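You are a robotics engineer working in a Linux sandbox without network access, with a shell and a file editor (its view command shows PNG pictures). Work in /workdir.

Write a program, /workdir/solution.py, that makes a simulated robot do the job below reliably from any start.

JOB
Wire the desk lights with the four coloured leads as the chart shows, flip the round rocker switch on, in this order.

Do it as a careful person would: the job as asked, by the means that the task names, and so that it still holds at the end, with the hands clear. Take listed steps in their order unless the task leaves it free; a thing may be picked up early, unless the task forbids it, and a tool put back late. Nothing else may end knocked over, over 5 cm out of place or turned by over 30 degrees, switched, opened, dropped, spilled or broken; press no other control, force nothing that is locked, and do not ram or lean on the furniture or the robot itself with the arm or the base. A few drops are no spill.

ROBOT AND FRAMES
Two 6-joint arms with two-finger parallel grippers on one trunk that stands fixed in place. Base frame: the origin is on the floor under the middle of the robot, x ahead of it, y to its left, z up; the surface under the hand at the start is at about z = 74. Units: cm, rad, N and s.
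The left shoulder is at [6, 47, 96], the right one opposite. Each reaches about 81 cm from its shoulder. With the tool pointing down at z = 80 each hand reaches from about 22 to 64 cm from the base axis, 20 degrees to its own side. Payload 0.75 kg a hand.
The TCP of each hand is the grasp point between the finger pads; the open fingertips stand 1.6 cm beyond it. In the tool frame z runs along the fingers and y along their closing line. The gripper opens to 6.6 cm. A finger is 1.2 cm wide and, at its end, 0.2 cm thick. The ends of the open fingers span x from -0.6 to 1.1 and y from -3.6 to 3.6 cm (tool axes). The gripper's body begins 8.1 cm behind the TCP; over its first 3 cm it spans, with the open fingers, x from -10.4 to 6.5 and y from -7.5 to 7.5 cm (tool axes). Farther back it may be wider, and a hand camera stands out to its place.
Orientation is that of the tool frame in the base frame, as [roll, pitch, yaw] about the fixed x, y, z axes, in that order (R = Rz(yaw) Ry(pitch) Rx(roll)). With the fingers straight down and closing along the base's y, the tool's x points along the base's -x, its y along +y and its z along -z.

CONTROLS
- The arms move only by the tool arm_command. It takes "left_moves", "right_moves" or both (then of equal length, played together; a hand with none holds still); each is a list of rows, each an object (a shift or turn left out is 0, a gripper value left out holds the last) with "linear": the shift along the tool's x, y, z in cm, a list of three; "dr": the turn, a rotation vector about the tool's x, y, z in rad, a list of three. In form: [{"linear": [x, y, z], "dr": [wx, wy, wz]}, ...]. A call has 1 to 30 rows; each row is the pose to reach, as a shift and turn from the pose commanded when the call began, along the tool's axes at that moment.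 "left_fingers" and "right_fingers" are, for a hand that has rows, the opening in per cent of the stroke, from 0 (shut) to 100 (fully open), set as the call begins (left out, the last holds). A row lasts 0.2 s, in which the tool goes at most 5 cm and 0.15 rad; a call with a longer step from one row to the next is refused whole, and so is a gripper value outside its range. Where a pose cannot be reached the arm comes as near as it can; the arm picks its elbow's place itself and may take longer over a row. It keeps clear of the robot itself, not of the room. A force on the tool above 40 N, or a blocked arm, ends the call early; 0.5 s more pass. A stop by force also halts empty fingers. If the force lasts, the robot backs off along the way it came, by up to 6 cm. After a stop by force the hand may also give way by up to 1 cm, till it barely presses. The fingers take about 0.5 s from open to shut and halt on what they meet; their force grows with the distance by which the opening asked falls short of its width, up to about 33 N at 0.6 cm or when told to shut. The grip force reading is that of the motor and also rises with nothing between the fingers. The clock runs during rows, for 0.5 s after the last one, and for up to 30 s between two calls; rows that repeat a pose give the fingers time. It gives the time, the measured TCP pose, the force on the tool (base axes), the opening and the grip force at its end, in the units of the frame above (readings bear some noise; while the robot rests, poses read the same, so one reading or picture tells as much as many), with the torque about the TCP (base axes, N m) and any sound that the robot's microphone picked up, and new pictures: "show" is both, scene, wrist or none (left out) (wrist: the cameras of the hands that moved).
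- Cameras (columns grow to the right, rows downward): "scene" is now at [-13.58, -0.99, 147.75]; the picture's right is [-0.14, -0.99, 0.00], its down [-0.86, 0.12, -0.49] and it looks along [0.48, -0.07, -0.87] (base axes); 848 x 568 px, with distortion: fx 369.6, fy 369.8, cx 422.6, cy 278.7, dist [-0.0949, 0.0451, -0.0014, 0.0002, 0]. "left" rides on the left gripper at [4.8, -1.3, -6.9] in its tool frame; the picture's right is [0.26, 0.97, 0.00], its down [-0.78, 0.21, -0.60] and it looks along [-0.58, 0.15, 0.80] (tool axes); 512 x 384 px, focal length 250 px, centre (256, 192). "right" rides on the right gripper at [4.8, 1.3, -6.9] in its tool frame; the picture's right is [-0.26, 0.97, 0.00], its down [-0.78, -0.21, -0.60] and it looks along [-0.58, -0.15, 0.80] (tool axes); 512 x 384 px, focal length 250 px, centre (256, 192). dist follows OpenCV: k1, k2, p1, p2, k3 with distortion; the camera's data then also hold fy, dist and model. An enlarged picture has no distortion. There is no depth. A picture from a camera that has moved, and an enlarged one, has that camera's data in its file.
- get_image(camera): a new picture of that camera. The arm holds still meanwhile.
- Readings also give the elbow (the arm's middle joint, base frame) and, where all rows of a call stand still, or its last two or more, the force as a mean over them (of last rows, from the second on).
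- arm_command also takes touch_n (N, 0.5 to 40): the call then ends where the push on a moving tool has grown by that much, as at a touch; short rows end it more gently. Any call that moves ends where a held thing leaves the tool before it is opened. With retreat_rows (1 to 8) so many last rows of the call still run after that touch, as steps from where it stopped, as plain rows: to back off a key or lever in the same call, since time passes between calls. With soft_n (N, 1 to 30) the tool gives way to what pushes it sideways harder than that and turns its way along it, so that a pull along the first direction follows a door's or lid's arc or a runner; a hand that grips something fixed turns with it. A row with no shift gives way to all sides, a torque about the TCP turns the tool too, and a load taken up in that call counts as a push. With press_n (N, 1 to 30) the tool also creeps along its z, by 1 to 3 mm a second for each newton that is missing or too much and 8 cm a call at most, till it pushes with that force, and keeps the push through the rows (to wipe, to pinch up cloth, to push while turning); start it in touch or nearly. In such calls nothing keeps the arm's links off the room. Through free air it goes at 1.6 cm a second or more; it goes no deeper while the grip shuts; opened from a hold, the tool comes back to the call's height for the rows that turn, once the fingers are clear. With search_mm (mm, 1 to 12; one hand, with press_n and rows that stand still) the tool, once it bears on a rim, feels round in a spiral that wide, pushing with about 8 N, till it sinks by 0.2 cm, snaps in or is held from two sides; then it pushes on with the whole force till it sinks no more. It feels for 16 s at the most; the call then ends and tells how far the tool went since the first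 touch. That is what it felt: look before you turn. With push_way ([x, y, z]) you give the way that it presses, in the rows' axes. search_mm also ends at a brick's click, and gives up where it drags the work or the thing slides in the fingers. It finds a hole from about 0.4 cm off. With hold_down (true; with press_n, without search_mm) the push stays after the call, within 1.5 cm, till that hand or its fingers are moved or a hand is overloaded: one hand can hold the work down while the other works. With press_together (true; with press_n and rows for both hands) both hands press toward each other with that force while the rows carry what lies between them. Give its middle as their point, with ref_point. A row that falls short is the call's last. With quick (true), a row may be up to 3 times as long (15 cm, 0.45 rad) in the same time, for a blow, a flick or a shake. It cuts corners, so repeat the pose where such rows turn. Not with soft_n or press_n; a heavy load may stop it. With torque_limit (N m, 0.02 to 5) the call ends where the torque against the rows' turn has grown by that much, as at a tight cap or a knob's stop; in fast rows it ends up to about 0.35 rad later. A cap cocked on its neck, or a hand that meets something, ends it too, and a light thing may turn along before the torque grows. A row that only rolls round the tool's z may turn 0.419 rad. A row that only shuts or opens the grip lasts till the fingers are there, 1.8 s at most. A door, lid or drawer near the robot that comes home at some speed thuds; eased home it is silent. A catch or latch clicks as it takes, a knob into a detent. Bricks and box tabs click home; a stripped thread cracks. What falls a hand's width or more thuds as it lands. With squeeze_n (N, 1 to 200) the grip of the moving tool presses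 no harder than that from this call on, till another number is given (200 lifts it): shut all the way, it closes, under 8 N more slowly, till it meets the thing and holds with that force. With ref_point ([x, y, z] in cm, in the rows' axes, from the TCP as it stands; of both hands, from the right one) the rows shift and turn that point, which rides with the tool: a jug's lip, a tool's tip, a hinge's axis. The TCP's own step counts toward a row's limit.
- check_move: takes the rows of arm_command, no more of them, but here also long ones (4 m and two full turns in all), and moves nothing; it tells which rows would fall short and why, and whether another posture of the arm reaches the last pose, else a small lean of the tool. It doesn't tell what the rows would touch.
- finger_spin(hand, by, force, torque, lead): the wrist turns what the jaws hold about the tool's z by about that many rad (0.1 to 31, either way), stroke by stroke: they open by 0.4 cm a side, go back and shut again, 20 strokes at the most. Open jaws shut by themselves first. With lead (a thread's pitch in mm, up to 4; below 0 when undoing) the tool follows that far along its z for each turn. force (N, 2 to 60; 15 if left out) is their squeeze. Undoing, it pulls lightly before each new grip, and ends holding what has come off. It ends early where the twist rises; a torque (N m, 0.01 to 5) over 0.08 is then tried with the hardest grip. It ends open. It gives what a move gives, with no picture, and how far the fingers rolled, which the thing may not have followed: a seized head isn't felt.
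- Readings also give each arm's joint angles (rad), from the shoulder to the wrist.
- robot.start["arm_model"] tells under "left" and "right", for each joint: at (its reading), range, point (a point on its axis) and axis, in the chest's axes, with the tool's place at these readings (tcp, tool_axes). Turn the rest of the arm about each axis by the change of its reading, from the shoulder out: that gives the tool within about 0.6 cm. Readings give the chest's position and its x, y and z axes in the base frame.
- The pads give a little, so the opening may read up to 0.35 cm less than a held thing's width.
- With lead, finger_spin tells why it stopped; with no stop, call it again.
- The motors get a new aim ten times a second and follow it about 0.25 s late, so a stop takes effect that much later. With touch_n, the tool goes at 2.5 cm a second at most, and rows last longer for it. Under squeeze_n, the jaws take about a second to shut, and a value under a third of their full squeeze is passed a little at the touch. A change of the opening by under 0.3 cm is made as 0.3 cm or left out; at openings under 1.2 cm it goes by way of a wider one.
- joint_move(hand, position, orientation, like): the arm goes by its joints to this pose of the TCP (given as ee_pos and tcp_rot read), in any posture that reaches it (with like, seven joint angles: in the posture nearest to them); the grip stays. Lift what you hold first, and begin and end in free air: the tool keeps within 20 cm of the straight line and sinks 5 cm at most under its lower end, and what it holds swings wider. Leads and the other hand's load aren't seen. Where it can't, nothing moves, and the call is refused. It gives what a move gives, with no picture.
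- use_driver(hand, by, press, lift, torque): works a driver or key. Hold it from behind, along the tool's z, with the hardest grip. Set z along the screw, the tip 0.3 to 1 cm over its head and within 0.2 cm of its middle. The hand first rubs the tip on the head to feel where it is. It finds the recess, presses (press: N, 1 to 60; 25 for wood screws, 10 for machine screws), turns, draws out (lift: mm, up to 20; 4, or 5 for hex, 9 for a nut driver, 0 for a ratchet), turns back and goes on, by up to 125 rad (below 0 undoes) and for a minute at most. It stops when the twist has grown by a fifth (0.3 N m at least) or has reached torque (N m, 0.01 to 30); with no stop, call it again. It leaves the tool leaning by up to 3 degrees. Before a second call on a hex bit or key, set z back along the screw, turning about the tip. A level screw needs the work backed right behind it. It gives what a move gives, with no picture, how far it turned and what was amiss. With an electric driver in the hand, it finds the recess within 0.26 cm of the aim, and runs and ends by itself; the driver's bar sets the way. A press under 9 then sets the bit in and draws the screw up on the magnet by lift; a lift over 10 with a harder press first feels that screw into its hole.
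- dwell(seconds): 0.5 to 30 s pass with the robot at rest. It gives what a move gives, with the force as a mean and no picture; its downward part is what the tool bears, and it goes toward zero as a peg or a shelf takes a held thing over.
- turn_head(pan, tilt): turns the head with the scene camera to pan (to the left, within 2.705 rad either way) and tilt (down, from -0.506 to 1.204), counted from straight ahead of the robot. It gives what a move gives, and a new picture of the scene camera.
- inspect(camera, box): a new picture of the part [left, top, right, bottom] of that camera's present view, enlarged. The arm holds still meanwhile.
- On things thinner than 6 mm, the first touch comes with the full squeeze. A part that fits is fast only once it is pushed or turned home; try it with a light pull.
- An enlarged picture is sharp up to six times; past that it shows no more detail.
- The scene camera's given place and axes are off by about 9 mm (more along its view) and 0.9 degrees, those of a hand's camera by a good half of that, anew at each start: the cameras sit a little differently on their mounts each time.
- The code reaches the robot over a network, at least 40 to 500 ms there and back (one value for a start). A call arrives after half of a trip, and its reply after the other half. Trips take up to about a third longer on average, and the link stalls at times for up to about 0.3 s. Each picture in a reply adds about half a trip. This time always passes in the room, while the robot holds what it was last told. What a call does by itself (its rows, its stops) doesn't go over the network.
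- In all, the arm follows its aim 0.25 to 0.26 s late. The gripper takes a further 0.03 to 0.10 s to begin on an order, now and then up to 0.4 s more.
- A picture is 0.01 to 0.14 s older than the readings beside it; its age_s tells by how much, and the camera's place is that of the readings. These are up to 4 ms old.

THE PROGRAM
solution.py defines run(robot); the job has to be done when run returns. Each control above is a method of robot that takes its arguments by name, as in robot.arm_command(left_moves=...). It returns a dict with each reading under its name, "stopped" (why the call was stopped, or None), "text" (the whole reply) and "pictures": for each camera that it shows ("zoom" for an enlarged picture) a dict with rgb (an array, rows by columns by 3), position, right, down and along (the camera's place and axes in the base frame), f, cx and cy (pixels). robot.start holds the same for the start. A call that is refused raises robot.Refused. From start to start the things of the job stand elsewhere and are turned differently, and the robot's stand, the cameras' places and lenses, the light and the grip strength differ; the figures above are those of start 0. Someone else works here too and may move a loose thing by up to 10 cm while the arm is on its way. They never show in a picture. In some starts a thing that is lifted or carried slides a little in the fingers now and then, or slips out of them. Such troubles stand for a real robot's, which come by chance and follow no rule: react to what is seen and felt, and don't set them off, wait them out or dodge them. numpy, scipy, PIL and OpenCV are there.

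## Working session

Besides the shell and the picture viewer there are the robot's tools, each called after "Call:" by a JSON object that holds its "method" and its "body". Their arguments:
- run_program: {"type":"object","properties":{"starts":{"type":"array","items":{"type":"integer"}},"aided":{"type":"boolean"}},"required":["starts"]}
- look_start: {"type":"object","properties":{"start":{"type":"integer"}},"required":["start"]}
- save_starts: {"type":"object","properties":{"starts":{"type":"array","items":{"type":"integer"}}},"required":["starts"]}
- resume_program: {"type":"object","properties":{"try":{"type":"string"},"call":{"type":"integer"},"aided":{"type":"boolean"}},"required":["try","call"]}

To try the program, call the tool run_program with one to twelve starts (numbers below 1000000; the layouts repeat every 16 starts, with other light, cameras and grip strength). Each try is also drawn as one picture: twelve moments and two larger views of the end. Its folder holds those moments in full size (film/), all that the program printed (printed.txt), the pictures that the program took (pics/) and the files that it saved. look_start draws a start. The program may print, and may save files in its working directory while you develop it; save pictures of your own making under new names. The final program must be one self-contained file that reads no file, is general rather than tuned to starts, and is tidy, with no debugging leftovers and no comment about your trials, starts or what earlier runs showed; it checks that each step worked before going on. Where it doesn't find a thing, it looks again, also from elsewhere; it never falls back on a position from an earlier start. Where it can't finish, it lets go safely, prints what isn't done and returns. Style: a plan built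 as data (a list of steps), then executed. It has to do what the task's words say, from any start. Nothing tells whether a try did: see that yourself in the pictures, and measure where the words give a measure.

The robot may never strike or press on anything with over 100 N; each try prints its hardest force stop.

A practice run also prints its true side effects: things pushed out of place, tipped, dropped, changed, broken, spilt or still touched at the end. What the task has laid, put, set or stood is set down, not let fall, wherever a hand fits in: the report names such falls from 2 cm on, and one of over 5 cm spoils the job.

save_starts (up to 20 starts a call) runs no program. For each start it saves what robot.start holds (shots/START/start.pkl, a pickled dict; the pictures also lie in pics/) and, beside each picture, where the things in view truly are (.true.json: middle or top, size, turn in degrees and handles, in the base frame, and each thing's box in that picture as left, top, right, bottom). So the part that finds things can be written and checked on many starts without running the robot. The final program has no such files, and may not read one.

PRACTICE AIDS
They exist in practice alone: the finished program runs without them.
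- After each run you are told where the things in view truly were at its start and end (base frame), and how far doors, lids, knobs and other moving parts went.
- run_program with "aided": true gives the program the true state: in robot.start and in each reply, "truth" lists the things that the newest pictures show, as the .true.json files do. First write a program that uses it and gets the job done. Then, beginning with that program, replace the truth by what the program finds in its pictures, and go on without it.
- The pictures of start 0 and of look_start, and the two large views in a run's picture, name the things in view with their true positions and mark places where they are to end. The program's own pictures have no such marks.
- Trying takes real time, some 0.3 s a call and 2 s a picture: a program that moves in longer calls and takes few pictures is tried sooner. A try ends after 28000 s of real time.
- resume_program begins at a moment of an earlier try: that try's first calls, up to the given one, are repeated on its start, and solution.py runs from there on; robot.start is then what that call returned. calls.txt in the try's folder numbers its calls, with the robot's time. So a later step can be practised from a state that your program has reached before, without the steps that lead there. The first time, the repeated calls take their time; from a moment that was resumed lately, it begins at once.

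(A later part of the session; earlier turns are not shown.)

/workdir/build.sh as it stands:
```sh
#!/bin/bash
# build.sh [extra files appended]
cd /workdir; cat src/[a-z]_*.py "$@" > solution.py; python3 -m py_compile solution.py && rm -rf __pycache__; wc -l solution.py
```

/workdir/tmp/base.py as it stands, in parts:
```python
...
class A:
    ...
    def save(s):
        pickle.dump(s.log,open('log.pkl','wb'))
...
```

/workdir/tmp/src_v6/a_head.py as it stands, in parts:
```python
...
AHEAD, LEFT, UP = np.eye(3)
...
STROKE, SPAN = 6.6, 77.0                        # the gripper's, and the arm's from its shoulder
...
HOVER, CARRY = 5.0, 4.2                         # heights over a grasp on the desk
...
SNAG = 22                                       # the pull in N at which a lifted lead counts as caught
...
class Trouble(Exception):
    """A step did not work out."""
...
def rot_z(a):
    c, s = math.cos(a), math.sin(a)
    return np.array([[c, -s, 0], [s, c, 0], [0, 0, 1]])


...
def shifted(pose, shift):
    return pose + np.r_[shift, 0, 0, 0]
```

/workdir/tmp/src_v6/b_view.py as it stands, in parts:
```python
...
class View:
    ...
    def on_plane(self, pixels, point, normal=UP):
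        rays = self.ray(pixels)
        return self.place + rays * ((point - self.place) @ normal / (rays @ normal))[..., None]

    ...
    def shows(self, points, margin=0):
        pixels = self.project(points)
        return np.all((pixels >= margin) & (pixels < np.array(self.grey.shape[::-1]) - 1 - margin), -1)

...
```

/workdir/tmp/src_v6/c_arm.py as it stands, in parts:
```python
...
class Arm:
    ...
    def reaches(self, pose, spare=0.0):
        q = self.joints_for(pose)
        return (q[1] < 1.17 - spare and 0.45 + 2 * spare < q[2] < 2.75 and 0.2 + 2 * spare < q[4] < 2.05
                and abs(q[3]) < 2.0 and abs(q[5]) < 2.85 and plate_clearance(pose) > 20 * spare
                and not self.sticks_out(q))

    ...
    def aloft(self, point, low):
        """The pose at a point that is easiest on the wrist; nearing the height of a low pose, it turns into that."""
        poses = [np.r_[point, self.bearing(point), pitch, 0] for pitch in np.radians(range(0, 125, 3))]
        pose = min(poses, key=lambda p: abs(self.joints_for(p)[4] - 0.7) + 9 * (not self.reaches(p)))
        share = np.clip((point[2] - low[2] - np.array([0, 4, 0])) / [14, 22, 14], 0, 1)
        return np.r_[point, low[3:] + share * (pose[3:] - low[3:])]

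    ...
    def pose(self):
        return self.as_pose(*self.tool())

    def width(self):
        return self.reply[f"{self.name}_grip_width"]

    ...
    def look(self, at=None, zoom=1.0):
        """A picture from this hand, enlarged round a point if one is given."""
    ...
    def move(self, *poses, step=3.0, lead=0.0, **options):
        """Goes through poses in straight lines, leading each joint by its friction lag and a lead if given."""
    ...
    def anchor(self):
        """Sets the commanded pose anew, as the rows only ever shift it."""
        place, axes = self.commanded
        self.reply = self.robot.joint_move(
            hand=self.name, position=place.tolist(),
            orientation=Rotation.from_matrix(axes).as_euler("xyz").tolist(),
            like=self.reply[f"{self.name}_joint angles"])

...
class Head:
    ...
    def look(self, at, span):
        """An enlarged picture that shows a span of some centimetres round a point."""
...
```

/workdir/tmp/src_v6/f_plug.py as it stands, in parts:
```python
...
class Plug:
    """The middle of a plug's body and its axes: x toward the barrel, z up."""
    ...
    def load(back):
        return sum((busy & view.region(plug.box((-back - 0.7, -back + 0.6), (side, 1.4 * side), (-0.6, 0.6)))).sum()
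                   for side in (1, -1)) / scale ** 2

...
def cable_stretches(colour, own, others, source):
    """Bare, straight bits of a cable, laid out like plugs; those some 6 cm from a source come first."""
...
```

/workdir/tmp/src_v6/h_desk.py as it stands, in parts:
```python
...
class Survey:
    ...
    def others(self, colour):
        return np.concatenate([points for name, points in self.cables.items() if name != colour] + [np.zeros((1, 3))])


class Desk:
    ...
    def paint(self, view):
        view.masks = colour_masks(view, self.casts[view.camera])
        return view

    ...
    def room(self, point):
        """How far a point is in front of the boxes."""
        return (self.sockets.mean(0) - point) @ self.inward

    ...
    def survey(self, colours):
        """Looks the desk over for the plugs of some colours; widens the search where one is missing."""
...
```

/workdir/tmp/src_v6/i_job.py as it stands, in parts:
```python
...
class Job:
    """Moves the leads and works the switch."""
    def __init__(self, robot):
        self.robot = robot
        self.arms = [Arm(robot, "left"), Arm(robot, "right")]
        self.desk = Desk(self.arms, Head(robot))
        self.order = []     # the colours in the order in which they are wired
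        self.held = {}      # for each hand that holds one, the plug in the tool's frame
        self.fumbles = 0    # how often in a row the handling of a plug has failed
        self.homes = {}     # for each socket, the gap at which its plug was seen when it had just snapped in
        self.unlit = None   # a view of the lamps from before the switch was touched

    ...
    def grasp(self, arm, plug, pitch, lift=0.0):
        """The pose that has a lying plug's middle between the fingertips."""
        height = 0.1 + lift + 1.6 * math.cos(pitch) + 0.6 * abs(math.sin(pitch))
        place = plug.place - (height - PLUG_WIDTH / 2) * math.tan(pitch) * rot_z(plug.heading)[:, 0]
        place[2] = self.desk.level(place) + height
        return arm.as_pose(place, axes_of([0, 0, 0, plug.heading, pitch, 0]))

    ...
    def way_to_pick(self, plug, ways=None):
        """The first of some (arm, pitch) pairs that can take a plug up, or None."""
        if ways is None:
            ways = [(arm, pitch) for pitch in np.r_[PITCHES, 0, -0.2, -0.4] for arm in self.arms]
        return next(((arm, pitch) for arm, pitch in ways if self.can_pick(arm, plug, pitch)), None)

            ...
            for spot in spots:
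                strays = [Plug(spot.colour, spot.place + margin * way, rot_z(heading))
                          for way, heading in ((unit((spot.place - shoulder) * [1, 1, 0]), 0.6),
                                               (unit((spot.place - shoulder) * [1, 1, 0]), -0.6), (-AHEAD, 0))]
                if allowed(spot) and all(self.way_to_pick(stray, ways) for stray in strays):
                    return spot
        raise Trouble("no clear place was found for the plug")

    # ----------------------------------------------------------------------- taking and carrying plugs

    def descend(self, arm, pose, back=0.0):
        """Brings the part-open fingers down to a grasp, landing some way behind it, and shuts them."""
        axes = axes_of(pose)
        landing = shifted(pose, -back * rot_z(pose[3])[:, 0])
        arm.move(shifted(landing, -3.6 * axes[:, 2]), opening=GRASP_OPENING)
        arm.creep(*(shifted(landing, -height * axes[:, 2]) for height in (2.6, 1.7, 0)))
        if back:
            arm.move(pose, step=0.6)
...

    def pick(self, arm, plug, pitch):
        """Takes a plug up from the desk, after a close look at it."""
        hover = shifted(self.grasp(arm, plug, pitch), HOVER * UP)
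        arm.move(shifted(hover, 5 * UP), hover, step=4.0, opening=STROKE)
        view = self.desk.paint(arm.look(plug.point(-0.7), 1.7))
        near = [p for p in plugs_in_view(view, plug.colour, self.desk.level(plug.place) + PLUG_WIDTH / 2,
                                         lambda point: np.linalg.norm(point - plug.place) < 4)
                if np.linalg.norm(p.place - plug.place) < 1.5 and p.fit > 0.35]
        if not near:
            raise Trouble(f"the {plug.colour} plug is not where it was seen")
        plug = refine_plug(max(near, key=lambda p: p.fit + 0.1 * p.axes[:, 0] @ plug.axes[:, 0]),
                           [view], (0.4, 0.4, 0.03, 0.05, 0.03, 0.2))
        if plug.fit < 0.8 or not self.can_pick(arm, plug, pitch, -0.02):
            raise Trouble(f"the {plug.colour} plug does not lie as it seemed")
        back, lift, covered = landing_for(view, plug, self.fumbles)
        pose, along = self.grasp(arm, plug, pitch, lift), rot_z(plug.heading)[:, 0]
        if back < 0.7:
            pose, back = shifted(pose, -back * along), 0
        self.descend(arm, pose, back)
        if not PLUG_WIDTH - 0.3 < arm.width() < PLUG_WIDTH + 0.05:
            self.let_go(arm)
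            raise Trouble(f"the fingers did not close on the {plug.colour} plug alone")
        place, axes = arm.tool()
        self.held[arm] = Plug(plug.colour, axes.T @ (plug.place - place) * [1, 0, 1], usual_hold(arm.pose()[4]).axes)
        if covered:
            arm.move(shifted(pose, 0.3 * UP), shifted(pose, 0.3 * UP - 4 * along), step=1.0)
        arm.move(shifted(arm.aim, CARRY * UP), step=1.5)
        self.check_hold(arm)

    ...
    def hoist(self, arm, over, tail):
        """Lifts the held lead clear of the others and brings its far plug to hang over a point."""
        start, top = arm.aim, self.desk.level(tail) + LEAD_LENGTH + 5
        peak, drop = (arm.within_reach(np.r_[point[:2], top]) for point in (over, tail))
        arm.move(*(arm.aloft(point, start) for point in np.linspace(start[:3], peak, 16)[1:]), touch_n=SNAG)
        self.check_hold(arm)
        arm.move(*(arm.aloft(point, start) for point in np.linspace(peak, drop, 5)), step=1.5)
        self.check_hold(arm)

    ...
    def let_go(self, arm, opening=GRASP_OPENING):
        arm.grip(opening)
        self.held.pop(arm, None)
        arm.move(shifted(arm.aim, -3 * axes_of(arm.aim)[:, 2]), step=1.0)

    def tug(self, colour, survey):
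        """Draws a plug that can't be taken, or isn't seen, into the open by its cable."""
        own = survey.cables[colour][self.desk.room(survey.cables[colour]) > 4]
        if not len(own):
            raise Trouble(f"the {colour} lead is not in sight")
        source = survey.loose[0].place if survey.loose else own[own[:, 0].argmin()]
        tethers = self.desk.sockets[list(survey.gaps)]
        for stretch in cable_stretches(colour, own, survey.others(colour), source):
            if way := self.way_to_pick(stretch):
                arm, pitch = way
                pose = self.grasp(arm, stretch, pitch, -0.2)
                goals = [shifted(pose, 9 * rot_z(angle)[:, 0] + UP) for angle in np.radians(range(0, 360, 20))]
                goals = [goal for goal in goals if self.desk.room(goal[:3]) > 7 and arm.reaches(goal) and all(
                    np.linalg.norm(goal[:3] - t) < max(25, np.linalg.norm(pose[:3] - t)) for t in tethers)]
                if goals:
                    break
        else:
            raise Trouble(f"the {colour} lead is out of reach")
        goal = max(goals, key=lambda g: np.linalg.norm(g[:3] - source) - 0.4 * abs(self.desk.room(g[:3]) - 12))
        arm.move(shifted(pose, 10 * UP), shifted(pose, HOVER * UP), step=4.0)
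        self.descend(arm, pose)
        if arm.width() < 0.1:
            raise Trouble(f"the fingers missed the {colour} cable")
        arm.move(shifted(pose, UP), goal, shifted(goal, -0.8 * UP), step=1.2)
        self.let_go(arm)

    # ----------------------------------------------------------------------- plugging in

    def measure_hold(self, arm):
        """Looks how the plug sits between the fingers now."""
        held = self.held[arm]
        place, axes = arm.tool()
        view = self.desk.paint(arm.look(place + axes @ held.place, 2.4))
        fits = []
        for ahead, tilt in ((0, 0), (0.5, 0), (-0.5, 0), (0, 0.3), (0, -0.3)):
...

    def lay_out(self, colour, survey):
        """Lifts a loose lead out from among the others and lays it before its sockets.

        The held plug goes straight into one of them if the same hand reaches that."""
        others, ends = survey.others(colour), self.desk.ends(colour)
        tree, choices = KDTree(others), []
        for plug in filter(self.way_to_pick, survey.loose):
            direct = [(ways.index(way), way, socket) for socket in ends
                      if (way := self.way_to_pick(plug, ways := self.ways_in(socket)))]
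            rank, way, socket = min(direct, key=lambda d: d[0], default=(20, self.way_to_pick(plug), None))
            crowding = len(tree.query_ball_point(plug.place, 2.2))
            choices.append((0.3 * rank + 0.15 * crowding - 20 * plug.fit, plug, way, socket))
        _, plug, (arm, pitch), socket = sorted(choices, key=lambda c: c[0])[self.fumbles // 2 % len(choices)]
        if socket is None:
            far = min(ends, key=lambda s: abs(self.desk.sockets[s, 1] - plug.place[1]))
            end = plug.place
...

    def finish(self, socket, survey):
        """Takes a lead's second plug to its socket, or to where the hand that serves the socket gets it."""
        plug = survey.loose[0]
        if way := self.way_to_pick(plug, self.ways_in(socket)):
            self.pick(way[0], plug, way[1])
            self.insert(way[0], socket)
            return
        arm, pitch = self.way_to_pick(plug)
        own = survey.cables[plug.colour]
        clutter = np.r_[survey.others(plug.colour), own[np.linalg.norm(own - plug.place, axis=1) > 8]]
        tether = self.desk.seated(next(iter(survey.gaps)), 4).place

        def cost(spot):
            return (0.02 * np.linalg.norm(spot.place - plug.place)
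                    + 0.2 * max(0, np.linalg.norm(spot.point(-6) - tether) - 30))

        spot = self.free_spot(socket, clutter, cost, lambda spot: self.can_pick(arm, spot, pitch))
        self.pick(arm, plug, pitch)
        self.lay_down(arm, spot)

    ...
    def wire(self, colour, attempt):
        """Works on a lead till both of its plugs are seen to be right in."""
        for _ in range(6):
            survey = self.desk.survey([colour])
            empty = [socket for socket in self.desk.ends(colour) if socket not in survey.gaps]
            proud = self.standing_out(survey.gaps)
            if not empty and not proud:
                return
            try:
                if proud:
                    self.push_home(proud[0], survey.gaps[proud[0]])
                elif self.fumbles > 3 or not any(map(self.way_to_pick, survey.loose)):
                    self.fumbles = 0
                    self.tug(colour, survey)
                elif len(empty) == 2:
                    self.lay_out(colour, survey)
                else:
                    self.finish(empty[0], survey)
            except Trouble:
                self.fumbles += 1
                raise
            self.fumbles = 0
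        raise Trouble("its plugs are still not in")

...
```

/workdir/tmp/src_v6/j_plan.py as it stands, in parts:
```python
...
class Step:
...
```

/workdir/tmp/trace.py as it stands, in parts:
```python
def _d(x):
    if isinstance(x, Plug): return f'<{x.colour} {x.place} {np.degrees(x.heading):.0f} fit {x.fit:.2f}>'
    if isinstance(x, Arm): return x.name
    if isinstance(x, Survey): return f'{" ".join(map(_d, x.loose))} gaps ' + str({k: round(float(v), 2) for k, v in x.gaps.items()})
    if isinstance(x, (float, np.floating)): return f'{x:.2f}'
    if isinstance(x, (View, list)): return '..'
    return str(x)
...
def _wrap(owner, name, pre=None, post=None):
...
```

```bash
cd /workdir; cut -c1-150 runs/030_start122/printed.txt | head -16; python - <<'E'
import glob,json
for f in sorted(glob.glob('/workdir/runs/030_start122/pics/*_zoom.json'),key=lambda f:int(f.split('/')[-1].split('_')[0])):
    j=json.load(open(f)); n=f.split('/')[-1].split('_')[0]
    print(n+('S' if j['position'][2]>120 else 'H' if j['f']<500 else 'G'),end=' ')
E
```

```text
Trying to wire the red lead: the fingers missed the red cable
Trying to wire the red lead: the fingers missed the red cable
Trying to wire the red lead: the fingers missed the red cable
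Trying to wire the red lead: the fingers missed the red cable
Trying to wire the red lead: the fingers missed the red cable
Trying to wire the red lead: the fingers missed the red cable
Trying to wire the red lead: the fingers missed the red cable
Trying to wire the red lead: the fingers missed the red cable
Trying to wire the red lead: the fingers missed the red cable
Trying to wire the red lead: the fingers missed the red cable
Trying to wire the yellow lead: stopped in row 12 (left hand): the force on the tool passed its limit at 40 N (the readings are from after the stop); 
Trying to wire the yellow lead: the yellow plug sits askew in the fingers
Trying to wire the yellow lead: stopped in row 26 (left hand): the force on the tool changed by as much as was asked; the commanded pose now lies on t
Trying to wire the yellow lead: the yellow plug sits askew in the fingers
Trying to wire the yellow lead: the yellow plug is not where it was seen
Trying to wire the yellow lead: stopped in row 28 (left hand): the force on the tool changed by as much as was asked; the commanded pose now lies on t
009S 010S 011S 012S 077S 078S 080S 081S 082S 083S 086H 109S 110S 112S 114H 130G 145S 146S 147S 149H 159G 171S 172S 173S 174S 175S 176S 179H 195G 215S 216S 217S 230S 231S 232S 245S 246S 247S 260S 262S 263S 275S 276S 277S 290S 291S 292S 305S 306S 307S 320S 321S 322S 334S 335S 336S 349S 350S 351S 365S 366S 367S 369H 387S 388S 389S 391H 407G 428G 439S 440S 441S 443H 463S 464S 465S 479S 480S 481S 482S 483S 484S 485S 486S 487S 488S 505H 519G 525G 534S 535S 536S 540H 545S 546S 547S 550H 568S 569S 570S 572H 590S 591S 592S 606S 607S 608S 610H 628S 629S 630S 633H 638S 639S 640S 642H 656G 669S 670S 671S 673H 684G 704G 733S 734S 735S 737H 747G 767G 789S 790S 791S 792S 793S 794S 795S 796S 797S 820S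 821S 822S 823S 824S 825S 826S 827S 828S 831H 849S 850S 851S 852S 853S 854S 856H 877S 878S 879S 880S 881S 882S 905S 906S 907S 908S 909S 910S 911S 912S 913S 915H 919S 920S 921S 922S 923S 924S 926H 930S 931S 932S 933S 934S 935S 938H 942S 943S 944S 945S 946S 947S 949H 
```

View /workdir/runs/030_start122/film.png

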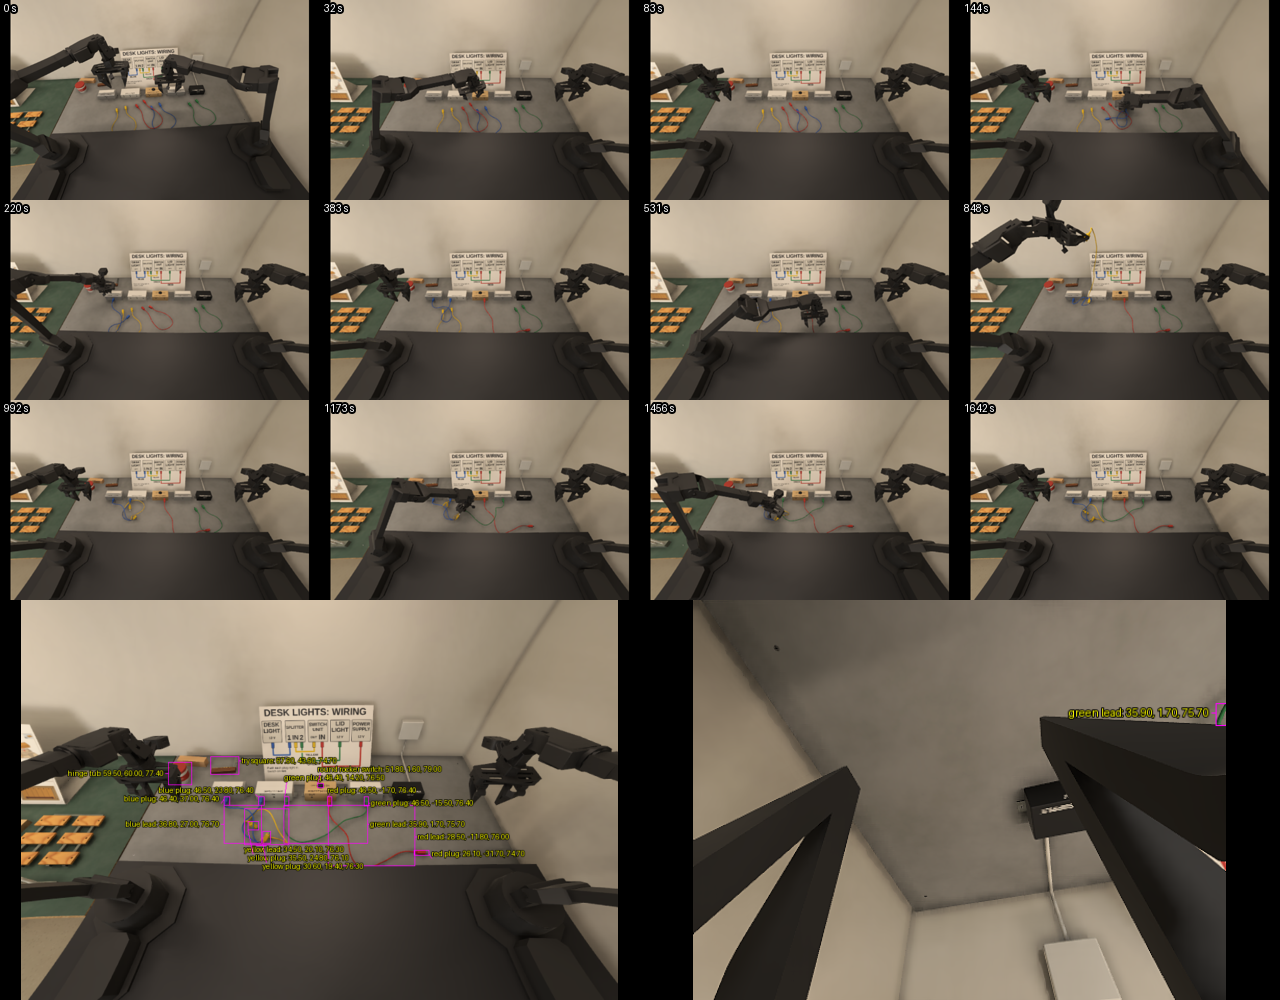

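```bash
cd /workdir && cat > tmp/sheet.py <<'E'
import sys
from PIL import Image, ImageDraw
run,out,cols,W=sys.argv[1],sys.argv[2],int(sys.argv[3]),int(sys.argv[4]); names=sys.argv[5:]
H=int(W*0.68); rows=-(-len(names)//cols)
sheet=Image.new('RGB',(W*cols,H*rows))
for i,n in enumerate(names):
    im=Image.open(f'runs/{run}/pics/{int(n):03d}_zoom.png').convert('RGB'); im.thumbnail((W,H))
    ImageDraw.Draw(im).text((3,H-14),n,fill=(255,255,0)); sheet.paste(im,(i%cols*W,i//cols*H))
sheet.save(out)
E
python tmp/sheet.py 030_start122 tmp/s122.png 4 400 77 109 145 171 216 217 350 351 365 369 387 391 439 463 479 534; sed -n '/^def cable_stretches/,/^# ---/p' solution.py
```

```text
def cable_stretches(colour, own, others, source):
    """Bare, straight bits of a cable, laid out like plugs; those some 6 cm from a source come first."""
    near, apart, stretches = KDTree(own), KDTree(others), []
    for point in own[::15]:
        points = own[near.query_ball_point(point, 1.3)]
        spread, ways = np.linalg.eigh(np.cov(points[:, :2].T)) if len(points) > 10 else ([1, 1], None)
        if spread[0] < 0.05 and spread[1] > 0.3:
            cost = abs(np.linalg.norm(point - source) - 6) + 4 * max(0, 2 - apart.query(point)[0])
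            stretches += [(cost, Plug(colour, points.mean(0), rot_z(math.atan2(*(side * ways[::-1, 1])))))
                          for side in np.sign(ways[0, 1]) * np.array([1, -1])]
    return [stretch for _, stretch in sorted(stretches, key=lambda s: s[0])]


# --------------------------------------------------------------------------- chart and switch
```

View /workdir/tmp/s122.png

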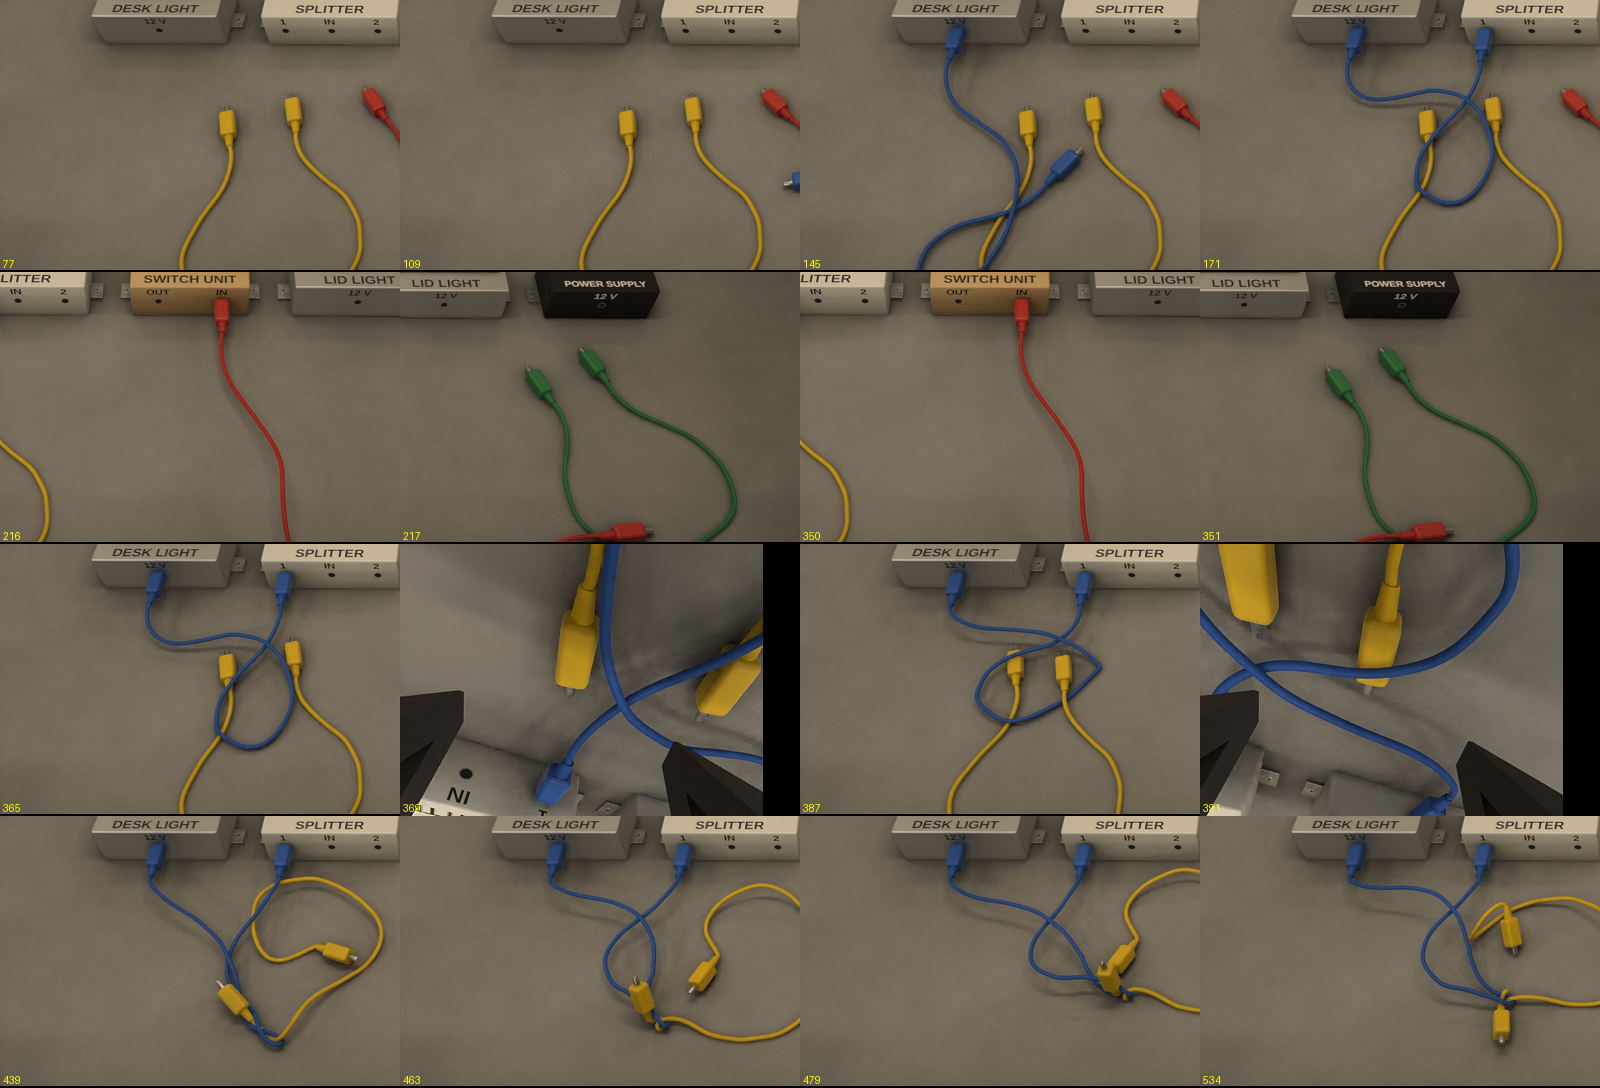

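```bash
cd /workdir && python - <<'E'
L=[l.split() for l in open('runs/030_start122/calls.txt')]
out=[];i=0
while i<len(L):
    j=i
    while j<len(L) and L[j][3]=='inspect': j+=1
    if j-i>=3: out.append(f'{L[i][0]}x{j-i}@{float(L[i][1]):.0f}({L[i-1][3][:2]})')
    i=max(j,i+1)
print(' '.join(out))
E
grep -A8 "tug" runs/025_start60/log.txt | cut -c1-200 | head -14
cat > tmp/calonly.py <<'E'
def wiring(job): return []
E
./build.sh tmp/dev.py tmp/trace.py tmp/calonly.py
```

```text
8x4@10(tu) 64x6@88(jo) 90x3@152(jo) 120x3@223(jo) 144x6@262(jo) 183x3@364(jo) 197x3@384(jo) 211x3@404(jo) 226x3@425(jo) 240x3@446(jo) 254x3@466(jo) 268x3@486(jo) 282x3@506(jo) 296x3@526(jo) 310x3@548(jo) 325x3@569(jo) 346x3@606(jo) 395x3@723(jo) 418x3@767(jo) 434x10@792(jo) 487x3@886(jo) 497x3@906(jo) 519x3@952(jo) 540x3@993(jo) 556x3@1015(jo) 577x3@1057(jo) 587x3@1078(jo) 617x3@1164(jo) 679x3@1291(jo) 733x9@1407(jo) 764x9@1448(jo) 792x6@1494(jo) 819x6@1542(jo) 847x9@1583(jo) 861x6@1596(jo) 872x6@1607(jo) 883x6@1625(jo)
[340] tug green
[348]   grip -> 0 width 0.29 miss [-0.25 -0.11 -0.3 ]
[350]   grip -> 2.4 width 2.29 miss [ 0.06 -0.49 -0.03]
[357]   survey -> <green [ 39.93 -34.81  74.33] -10 fit 0.87> <green [38.26 -8.46 74.43] 50 fit 0.84> gaps {}
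[357] pick right <green [ 39.93 -34.81  74.33] -10 fit 0.87> 0.26
[359]   landing_for -> <green [ 39.81 -34.85  74.32] -12 fit 0.97> (0, np.float64(0.0), np.False_)
[364]   grip -> 0 width 1.3 miss [-0.15 -0.08 -0.12]
[365] hoist right over [ 32.08 -21.54] tail [39.59 11.98]
[368] insert right 6
1686 solution.py
```

Call:
{"method": "resume_program", "body": {"try": "030_start122", "call": 0, "aided": false}}

```text
refused: call: 1 to 893 in that try
```

Call:
{"method": "run_program", "body": {"starts": [122], "aided": false}}

```text
start 122: the program ran to its end; ended at 90 s after 66 calls; force stops 0; side effects: none; picture: runs/031_start122/film.png
truly, at the start (base frame, cm): blue lead middle [27.5, -4.1, 74.3]; blue plug middle [37.9, 3.3, 74.7], turned -69.0 degrees; blue plug middle [40.2, -2.7, 74.7], turned -69.0 degrees; red lead middle [30.8, 4.0, 74.6]; red plug middle [40.1, 14.0, 74.7], turned -56.0 degrees; red plug middle [43.7, 8.6, 74.7], turned -56.0 degrees; green lead middle [29.0, -32.1, 74.3]; green plug middle [39.1, -24.3, 74.7], turned -67.0 degrees; green plug middle [41.6, -30.2, 74.7], turned -67.0 degrees; yellow lead middle [26.1, 21.9, 74.3]; yellow plug middle [37.3, 28.1, 74.7], turned -75.0 degrees; yellow plug middle [38.9, 21.9, 74.7], turned -75.0 degrees; round rocker switch middle [51.8, 1.6, 79.0], turned to -10.0 degrees (shut -10.0, open 10.0); wiring chart middle [65.2, 3.0, 87.3], turned -89.0 degrees
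truly, at the end (base frame, cm): blue lead middle [27.5, -4.1, 74.3]; blue plug middle [37.9, 3.3, 74.7], turned -69.0 degrees; blue plug middle [40.2, -2.7, 74.7], turned -69.0 degrees; red lead middle [30.8, 4.0, 74.6]; red plug middle [40.1, 14.0, 74.7], turned -56.0 degrees; red plug middle [43.7, 8.6, 74.7], turned -56.0 degrees; green lead middle [29.0, -32.1, 74.3]; green plug middle [39.1, -24.3, 74.7], turned -67.0 degrees; green plug middle [41.6, -30.2, 74.7], turned -67.0 degrees; yellow lead middle [26.1, 21.9, 74.3]; yellow plug middle [37.3, 28.1, 74.7], turned -75.0 degrees; yellow plug middle [38.9, 21.9, 74.7], turned -75.0 degrees; round rocker switch middle [51.8, 1.6, 79.0], turned to -10.0 degrees (shut -10.0, open 10.0); hinge tub middle [59.5, 60.0, 77.4], turned -90.0 degrees; try square middle [67.6, 43.6, 74.7], turned -85.0 degrees
truly, parts that move: round rocker switch turns from -10 (shut) to 10 (open) degrees: -10 at the start, -10 to -10 on the way, -10 at the end
The lights are wired and switched on.
real 80
```

```bash
cd /workdir && d=$(ls -d runs/*_start122 | tail -1); echo $d; cut -c1-120 $d/log.txt | head -5; cat > tmp/red122.py <<E
REPLAY = ('$(basename $d)', $(grep -m1 calibrate $d/log.txt | sed 's/^\[\([0-9]*\)\].*/\1/'))
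def _order(s, attempt):
    s.order = ('red',)
    for arm in s.arms: arm.anchor()
Job.choose_order = _order
def wiring(job): return [Step('wire red', partial(job.wire, 'red'), 1)]
_desc = Job.descend
def _descend(s, arm, pose, back=0.0):
    print('descend', arm.name, pose[:3], np.degrees(pose[3:]).round()); arm.look()
    _desc(s, arm, pose, back); print('aim', arm.aim[:3], 'force', arm.reply[f'{arm.name}_force']); arm.look()
Job.descend = _descend
E
cat tmp/red122.py | head -1; ./build.sh tmp/dev.py tmp/trace.py tmp/red122.py
```

```text
runs/031_start122
[57]   calibrate -> {'scene': 227, 'right': 338, 'left': 351}
[66]   survey -> <red [40.18 12.43 76.31] 30 fit 0.91> <red [43.79  7.03 76.31] 30 fit 0.90> <yellow [37.37 26.58 76.15]
[66]   choose_order -> (('blue', 'red', 'yellow', 'green'), array([ 48.23,  35.7 ,  77.77,  48.1 , -34.28,  78.14]))
The lights are wired and switched on.
REPLAY = ('031_start122', 57)
1696 solution.py
```

Call:
{"method": "resume_program", "body": {"try": "030_start122", "call": 182, "aided": false}}

```text
start 122: the program ran to its end; ended at 402 s after 24 calls; force stops 0; side effects: none; picture: runs/032_start122/film.png
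truly, at the start (base frame, cm): blue lead middle [27.5, -4.1, 74.3]; blue plug middle [37.9, 3.3, 74.7], turned -69.0 degrees; blue plug middle [40.2, -2.7, 74.7], turned -69.0 degrees; red lead middle [30.8, 4.0, 74.6]; red plug middle [40.1, 14.0, 74.7], turned -56.0 degrees; red plug middle [43.7, 8.6, 74.7], turned -56.0 degrees; green lead middle [29.0, -32.1, 74.3]; green plug middle [39.1, -24.3, 74.7], turned -67.0 degrees; green plug middle [41.6, -30.2, 74.7], turned -67.0 degrees; yellow lead middle [26.1, 21.9, 74.3]; yellow plug middle [37.3, 28.1, 74.7], turned -75.0 degrees; yellow plug middle [38.9, 21.9, 74.7], turned -75.0 degrees; round rocker switch middle [51.8, 1.6, 79.0], turned to -10.0 degrees (shut -10.0, open 10.0); wiring chart middle [65.2, 3.0, 87.3], turned -89.0 degrees
truly, at the end (base frame, cm): blue lead middle [37.1, 26.9, 75.4]; blue plug middle [46.5, 23.8, 76.4], turned -89.0 degrees; blue plug middle [46.5, 37.0, 76.4], turned -90.0 degrees; red lead middle [26.8, -10.3, 75.9]; red plug middle [23.3, -29.2, 74.7], turned 8.0 degrees; red plug middle [46.5, -1.7, 76.3], turned -89.0 degrees; green lead middle [29.0, -32.1, 74.3]; green plug middle [39.1, -24.3, 74.7], turned -67.0 degrees; green plug middle [41.6, -30.2, 74.7], turned -67.0 degrees; yellow lead middle [26.1, 21.9, 74.3]; yellow plug middle [37.3, 28.1, 74.7], turned -75.0 degrees; yellow plug middle [38.9, 21.8, 74.7], turned -75.0 degrees; round rocker switch middle [51.8, 1.6, 79.0], turned to -10.0 degrees (shut -10.0, open 10.0); hinge tub middle [59.5, 60.0, 77.4], turned -90.0 degrees; try square middle [67.6, 43.6, 74.7], turned -85.0 degrees
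truly, parts that move: round rocker switch turns from -10 (shut) to 10 (open) degrees: -10 at the start, -10 to -10 on the way, -10 at the end
Trying to wire red: the fingers missed the red cable
Not done: wire red
real 44
```

```bash
cd /workdir && d=$(ls -d runs/*_start122 | tail -1); echo $d; cut -c1-200 $d/log.txt | head -20; ls $d/pics | grep png | tail -8
```

```text
runs/032_start122
[57]   calibrate -> {'left': 351, 'scene': 227, 'right': 338}
[68]   survey -> <red [ 22.93 -31.22  76.47] -80 fit 0.70> gaps {5: -0.02}
[68] tug red
descend right [24.58 -8.65 77.25] [  4. -11.   0.]
[75]   grip -> 0 width 0.0 miss [0.06 0.03 0.05]
aim [24.58 -8.65 77.25] force [0.9, 0.7, 2.3]
Trying to wire red: the fingers missed the red cable
[77]   grip -> 2.4 width 2.4 miss [0.08 0.02 0.04]
Not done: wire red
225_zoom.png
227_zoom.png
228_zoom.png
230_right.png
236_right.png
```

```bash
cd /workdir && cp tmp/final_candidate_v6.py solution.py && python - <<'E'
from PIL import Image
d='/workdir/runs/032_start122/pics/'
s=Image.new('RGB',(1600,384))
s.paste(Image.open(d+'230_right.png'),(0,0)); s.paste(Image.open(d+'236_right.png'),(512,0))
s.paste(Image.open(d+'227_zoom.png').resize((570,384)),(1024,0))
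s.save('/workdir/tmp/s122b.png')
E
cat src/d_calib.py | sed -n '/^def calibrate/,$p' | head -90
```

```text
def calibrate(arms, head, views):
    """Bundle adjustment for both arms' joint offsets and all three cameras' mounts.

    Returns the number of features that fit, for each camera."""
    hidden = {a.name: finger_mask([v for v in views if v.camera == a.name]) for a in arms}
    seen = track_features(views, hidden)
    which, track, spot = seen[:, 0].astype(int), seen[:, 1].astype(int), seen[:, 2:]
    focal = np.array([min(v.f, 700) for v in views])[which]
    sight = unit(np.einsum("nij,nj->ni", np.array([v.axes for v in views])[which],
                           np.c_[spot, np.ones(len(spot))]))
    origin = np.array([v.place for v in views])[which]
    points = np.array([meet(origin[track == t], sight[track == t]) for t in range(track.max() + 1)])
    points = np.clip(points, [35, -70, 65], [90, 70, 110])
    guess = points.copy()
    plain = views[-1]
    corners = {a.name: (finger_corners(hidden[a.name]) - plain.centre) / plain.f for a in arms}
    count = len(views)
    arm_spread = [0.012, 0.01, 0.01, 0.05, 0.04, 0.05] + [0.5] * 3 + [0.008] * 3
    spread = np.r_[arm_spread, arm_spread, [0.8] * 3, [0.015] * 3,
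                   np.concatenate([[0.08] * 3 + [0.003] * 3 if v.joints is not None else [0.01] * 3 + [1e-4] * 3
                                   for v in views])]
    state = np.zeros(30 + 6 * count)

    def cameras(x):
        by_name = {a.name: (a, x[12 * k:12 * k + 12]) for k, a in enumerate(arms)}
        poses = [head.camera(v.told, x[24:30]) if v.joints is None
                 else by_name[v.camera][0].camera(v.joints, by_name[v.camera][1]) for v in views]
        own = x[30:].reshape(-1, 6)
        return np.array([p for p, _ in poses]) + own[:, :3], turn(own[:, 3:]) @ np.array([a for _, a in poses])

    def finger_misses(x):
        misses = []
        for k, arm in enumerate(arms):
            tips = FINGER_CORNER * [[1, -1, 1], [1, 1, 1]] - arm.mount[0] - x[12 * k + 6:12 * k + 9]
            local = tips @ turn(x[12 * k + 9:12 * k + 12]) @ arm.mount[1]
            misses.append((local[:, :2] / local[:, 2:] - corners[arm.name]).ravel() * plain.f / 1.2)
        return np.concatenate(misses)

    for sweep in range(24):
        places, axes = cameras(state)
        tips = finger_misses(state)
        chain, tip_slope = np.zeros((6 * count, 30)), np.zeros((len(tips), len(state) + points.size))
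        for k in range(30):
            nudged = state + 1e-5 * (np.arange(len(state)) == k)
            p, a = cameras(nudged)
            chain[:, k] = np.c_[p - places, turn_vector(a @ axes.transpose(0, 2, 1))].ravel() / 1e-5
            tip_slope[:, k] = (finger_misses(nudged) - tips) / 1e-5
        offset = points[track] - places[which]
        local = np.einsum("nji,nj->ni", axes[which], offset)
        local[:, 2] = np.maximum(local[:, 2], 2)
        miss = (local[:, :2] / local[:, 2:] - spot) * focal[:, None]
        size = np.linalg.norm(miss, axis=1)
        noise = max(0.6, 12 * 0.72 ** sweep)
        weight = 1 / np.sqrt(noise ** 2 + size ** 2)
        slope = np.concatenate([np.tile(np.eye(2), (len(spot), 1, 1)),
                                -(local[:, :2] / local[:, 2:])[:, :, None]], 2)
        by_point = np.einsum("nij,nkj->nik", slope, axes[which]) * (focal * weight / local[:, 2])[:, None, None]
        by_camera = np.concatenate([-by_point, np.cross(by_point, offset[:, None, :])], 2)
        matrix = sparse.vstack([sparse.hstack([
            blocks(by_camera, which, count) @ sparse.hstack([sparse.csr_matrix(chain), sparse.eye(6 * count)]),
            blocks(by_point, track, len(points))]), sparse.csr_matrix(tip_slope)]).tocsr()
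        prior = np.r_[spread, np.full(points.size, 30.0)] ** -2
        gradient = (matrix.T @ np.r_[(miss * weight[:, None]).ravel(), tips]
                    + prior * np.r_[state, (points - guess).ravel()])
        damping = np.r_[np.zeros(len(state)), np.full(points.size, 0.01)]
        change = spsolve((matrix.T @ matrix + sparse.diags(prior + damping)).tocsc(), -gradient)
        state += change[:len(state)]
        points += change[len(state):].reshape(-1, 3)

    for k, arm in enumerate(arms):
        arm.errors = state[12 * k:12 * k + 12]
        arm.aim = arm.pose()
    head.errors = state[24:30]
    for view, place, axis in zip(views, *cameras(state)):
        view.place, view.axes = place, axis
    names = np.array([v.camera for v in views])[which]
    return {name: int(((names == name) & (size < 1.5)).sum()) for name in set(names.tolist())}


def blocks(values, index, count):
    """A sparse matrix with one block of values in each pair of rows."""
    n, _, width = values.shape
    return sparse.bsr_matrix((values, index, np.arange(n + 1)), shape=(2 * n, width * count)).tocsr()
```

View /workdir/tmp/s122b.png

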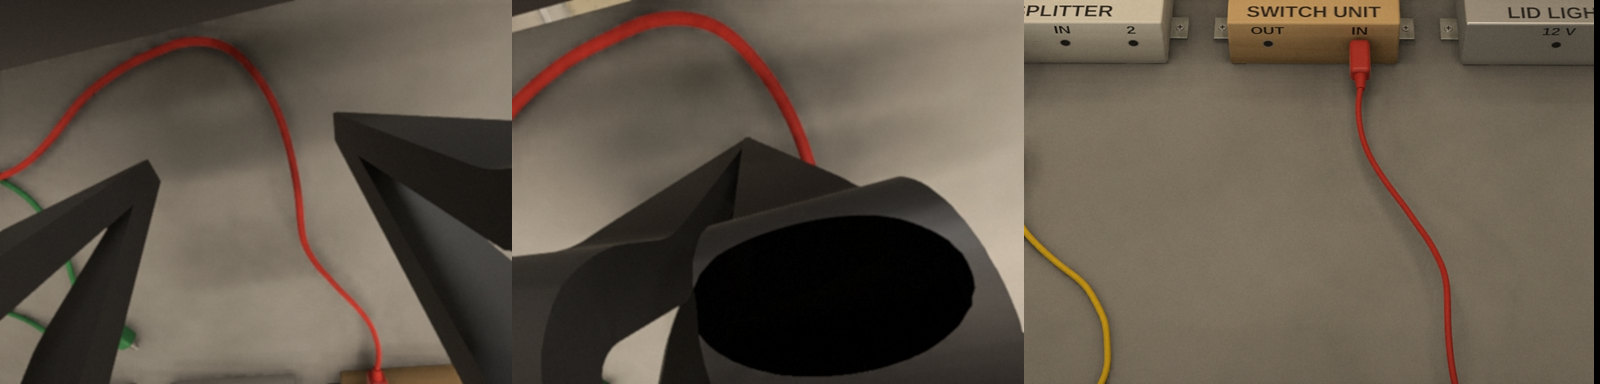

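```bash
cd /workdir && python - <<'E'
p='src/i_job.py'; s=open(p).read()
def rep(old,new):
    global s
    assert s.count(old)==1,(s.count(old),old); s=s.replace(old,new)
rep('''        self.homes = {} ''','''        self.caught = 0     # after a lifted lead got caught, how many more tugs may be made to free it
        self.homes = {} ''')
rep('''    # ----------------------------------------------------------------------- taking and carrying plugs
''','''    def penned(self, place, colour, survey):
        """Whether a place lies between the boxes and the loop of another lead that is wired."""
        wired = {self.desk.colours[socket] for socket in self.homes} - {colour}
        return any(((np.abs(points[:, 1] - place[1]) < 0.5) & (points[:, 0] < place[0] + 1)).any()
                   for points in map(survey.cables.get, wired))

    def plan_tug(self, colour, survey):
        """The arm, its pitch, the stretch of cable to take and the shift that draws a plug into the open."""
        own = survey.cables[colour][self.desk.room(survey.cables[colour]) > 4]
        if not len(own):
            raise Trouble(f"the {colour} lead is not in sight")
        source = survey.loose[0].place if survey.loose else own[own[:, 0].argmin()]
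        tethers = self.desk.sockets[list(survey.gaps)]
        penned = partial(self.penned, colour=colour, survey=survey)

        def worth(goal):
            return np.linalg.norm(goal - source) - 0.4 * abs(self.desk.room(goal) - 12) - 8 * penned(goal)

        stretches = cable_stretches(colour, own, survey.others(colour), source)
        for stretch in sorted(stretches, key=lambda s: penned(s.place)):
            if way := self.way_to_pick(stretch):
                arm, pitch = way
                pose = shifted(self.grasp(arm, stretch, pitch), UP)
                goals = [shifted(pose, length * rot_z(angle)[:, 0])
                         for length in (9, 14) for angle in np.radians(range(0, 360, 20))]
                goals = [goal[:3] for goal in goals if self.desk.room(goal[:3]) > 7 and arm.reaches(goal) and all(
                    np.linalg.norm(goal[:3] - t) < max(25, np.linalg.norm(pose[:3] - t)) for t in tethers)]
                if goals:
                    return arm, pitch, stretch, max(goals, key=worth) - pose[:3]
        raise Trouble(f"the {colour} lead is out of reach")

    # ----------------------------------------------------------------------- taking and carrying plugs
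''')
a=s.index('    def tug(self'); b=s.index('    # ----------------------------------------------------------------------- plugging in')
s=s[:a]+'''    def tug(self, colour, survey):
        """Draws a plug that can't be taken, or isn't seen, into the open by its cable."""
        arm, pitch, stretch, shift = self.plan_tug(colour, survey)
        self.hover_over(arm, stretch, pitch)
        stretch = refine_stretch(stretch, self.desk.paint(arm.look(stretch.place, 1.7)))
        for depth in (0.2, 0.7):
            self.descend(arm, self.grasp(arm, stretch, pitch, -depth))
            if arm.width() > 0.1:
                break
        else:
            raise Trouble(f"the fingers missed the {colour} cable")
        pose = self.grasp(arm, stretch, pitch)
        arm.move(shifted(pose, UP), shifted(pose, UP + shift), shifted(pose, shift), step=1.2)
        self.let_go(arm)

'''+s[b:]
rep('''    def pick(self, arm, plug, pitch):
        """Takes a plug up from the desk, after a close look at it."""
        hover = shifted(self.grasp(arm, plug, pitch), HOVER * UP)
        arm.move(shifted(hover, 5 * UP), hover, step=4.0, opening=STROKE)
''','''    def hover_over(self, arm, plug, pitch):
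        hover = shifted(self.grasp(arm, plug, pitch), HOVER * UP)
        arm.move(shifted(hover, 5 * UP), hover, step=4.0, opening=STROKE)

    def pick(self, arm, plug, pitch):
        """Takes a plug up from the desk, after a close look at it."""
        self.hover_over(arm, plug, pitch)
''')
rep('''        arm.move(*(arm.aloft(point, start) for point in np.linspace(start[:3], peak, 16)[1:]), touch_n=SNAG)
''','''        self.caught = 3
        arm.move(*(arm.aloft(point, start) for point in np.linspace(start[:3], peak, 16)[1:]), touch_n=SNAG)
        self.caught = 0
''')
rep('''    def lay_out(self, colour, survey):
        """Lifts a loose lead out from among the others and lays it before its sockets.
''','''    def lay_out(self, colour, survey, plugs):
        """Lifts a loose lead by one of some plugs out from among the others and lays it before its sockets.
''')
rep('''        for plug in filter(self.way_to_pick, survey.loose):
''','''        for plug in plugs:
''')
rep('''    def finish(self, socket, survey):
        """Takes a lead's second plug to its socket, or to where the hand that serves the socket gets it."""
        plug = survey.loose[0]
''','''    def finish(self, socket, survey, plug):
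        """Takes a lead's second plug to its socket, or to where the hand that serves the socket gets it."""
''')
rep('''            try:
                if proud:
''','''            handy = [plug for plug in survey.loose
                     if self.way_to_pick(plug) and not (self.caught and self.penned(plug.place, colour, survey))]
            try:
                if proud:
''')
rep('''                elif self.fumbles > 3 or not any(map(self.way_to_pick, survey.loose)):
                    self.fumbles = 0
''','''                elif self.fumbles > 3 or not handy:
                    self.fumbles, self.caught = 0, max(0, self.caught - 1)
''')
rep('self.lay_out(colour, survey)','self.lay_out(colour, survey, handy)')
rep('self.finish(empty[0], survey)','self.finish(empty[0], survey, handy[0])')
open(p,'w').write(s)
p='src/f_plug.py'; s=open(p).read()
rep('''    return [stretch for _, stretch in sorted(stretches, key=lambda s: s[0])]
''','''    return [stretch for _, stretch in sorted(stretches, key=lambda s: s[0])]


def refine_stretch(stretch, view):
    """Shifts a stretch sideways onto the cable that a close view shows."""
    seen = view.on_plane(np.argwhere(view.masks[stretch.colour])[:, ::-1], stretch.place)
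    along, aside, _ = ((seen - stretch.place) @ stretch.axes).T
    aside = aside[(np.abs(along) < 0.5) & (np.abs(aside) < 3.5)]
    if not len(aside):
        raise Trouble(f"the {stretch.colour} cable is not where it was seen")
    middle = np.median(aside[np.abs(aside - aside[np.abs(aside).argmin()]) < 0.5])
    return Plug(stretch.colour, stretch.place + middle * stretch.axes[:, 1], stretch.axes)
''')
open(p,'w').write(s)
E
cat > tmp/red122.py <<'E'
REPLAY = ('031_start122', 57)
def _order(s, attempt):
    s.order = ('red',); s.homes.update({0: 0.1, 1: 0.1})
    for arm in s.arms: arm.anchor()
Job.choose_order = _order
def wiring(job): return [Step('wire red', partial(job.wire, 'red'), 3), Step('wire yellow', partial(job.wire, 'yellow'), 6)]
_wrap(Job, 'plan_tug', None, lambda r, *a: f'{r[0].name} {r[1]:.2f} {_d(r[2])} {r[3]}')
_wrap(None, 'refine_stretch', None, lambda r, *a: _d(r))
E
./build.sh tmp/dev.py tmp/trace.py tmp/red122.py
```

```text
1731 solution.py
```

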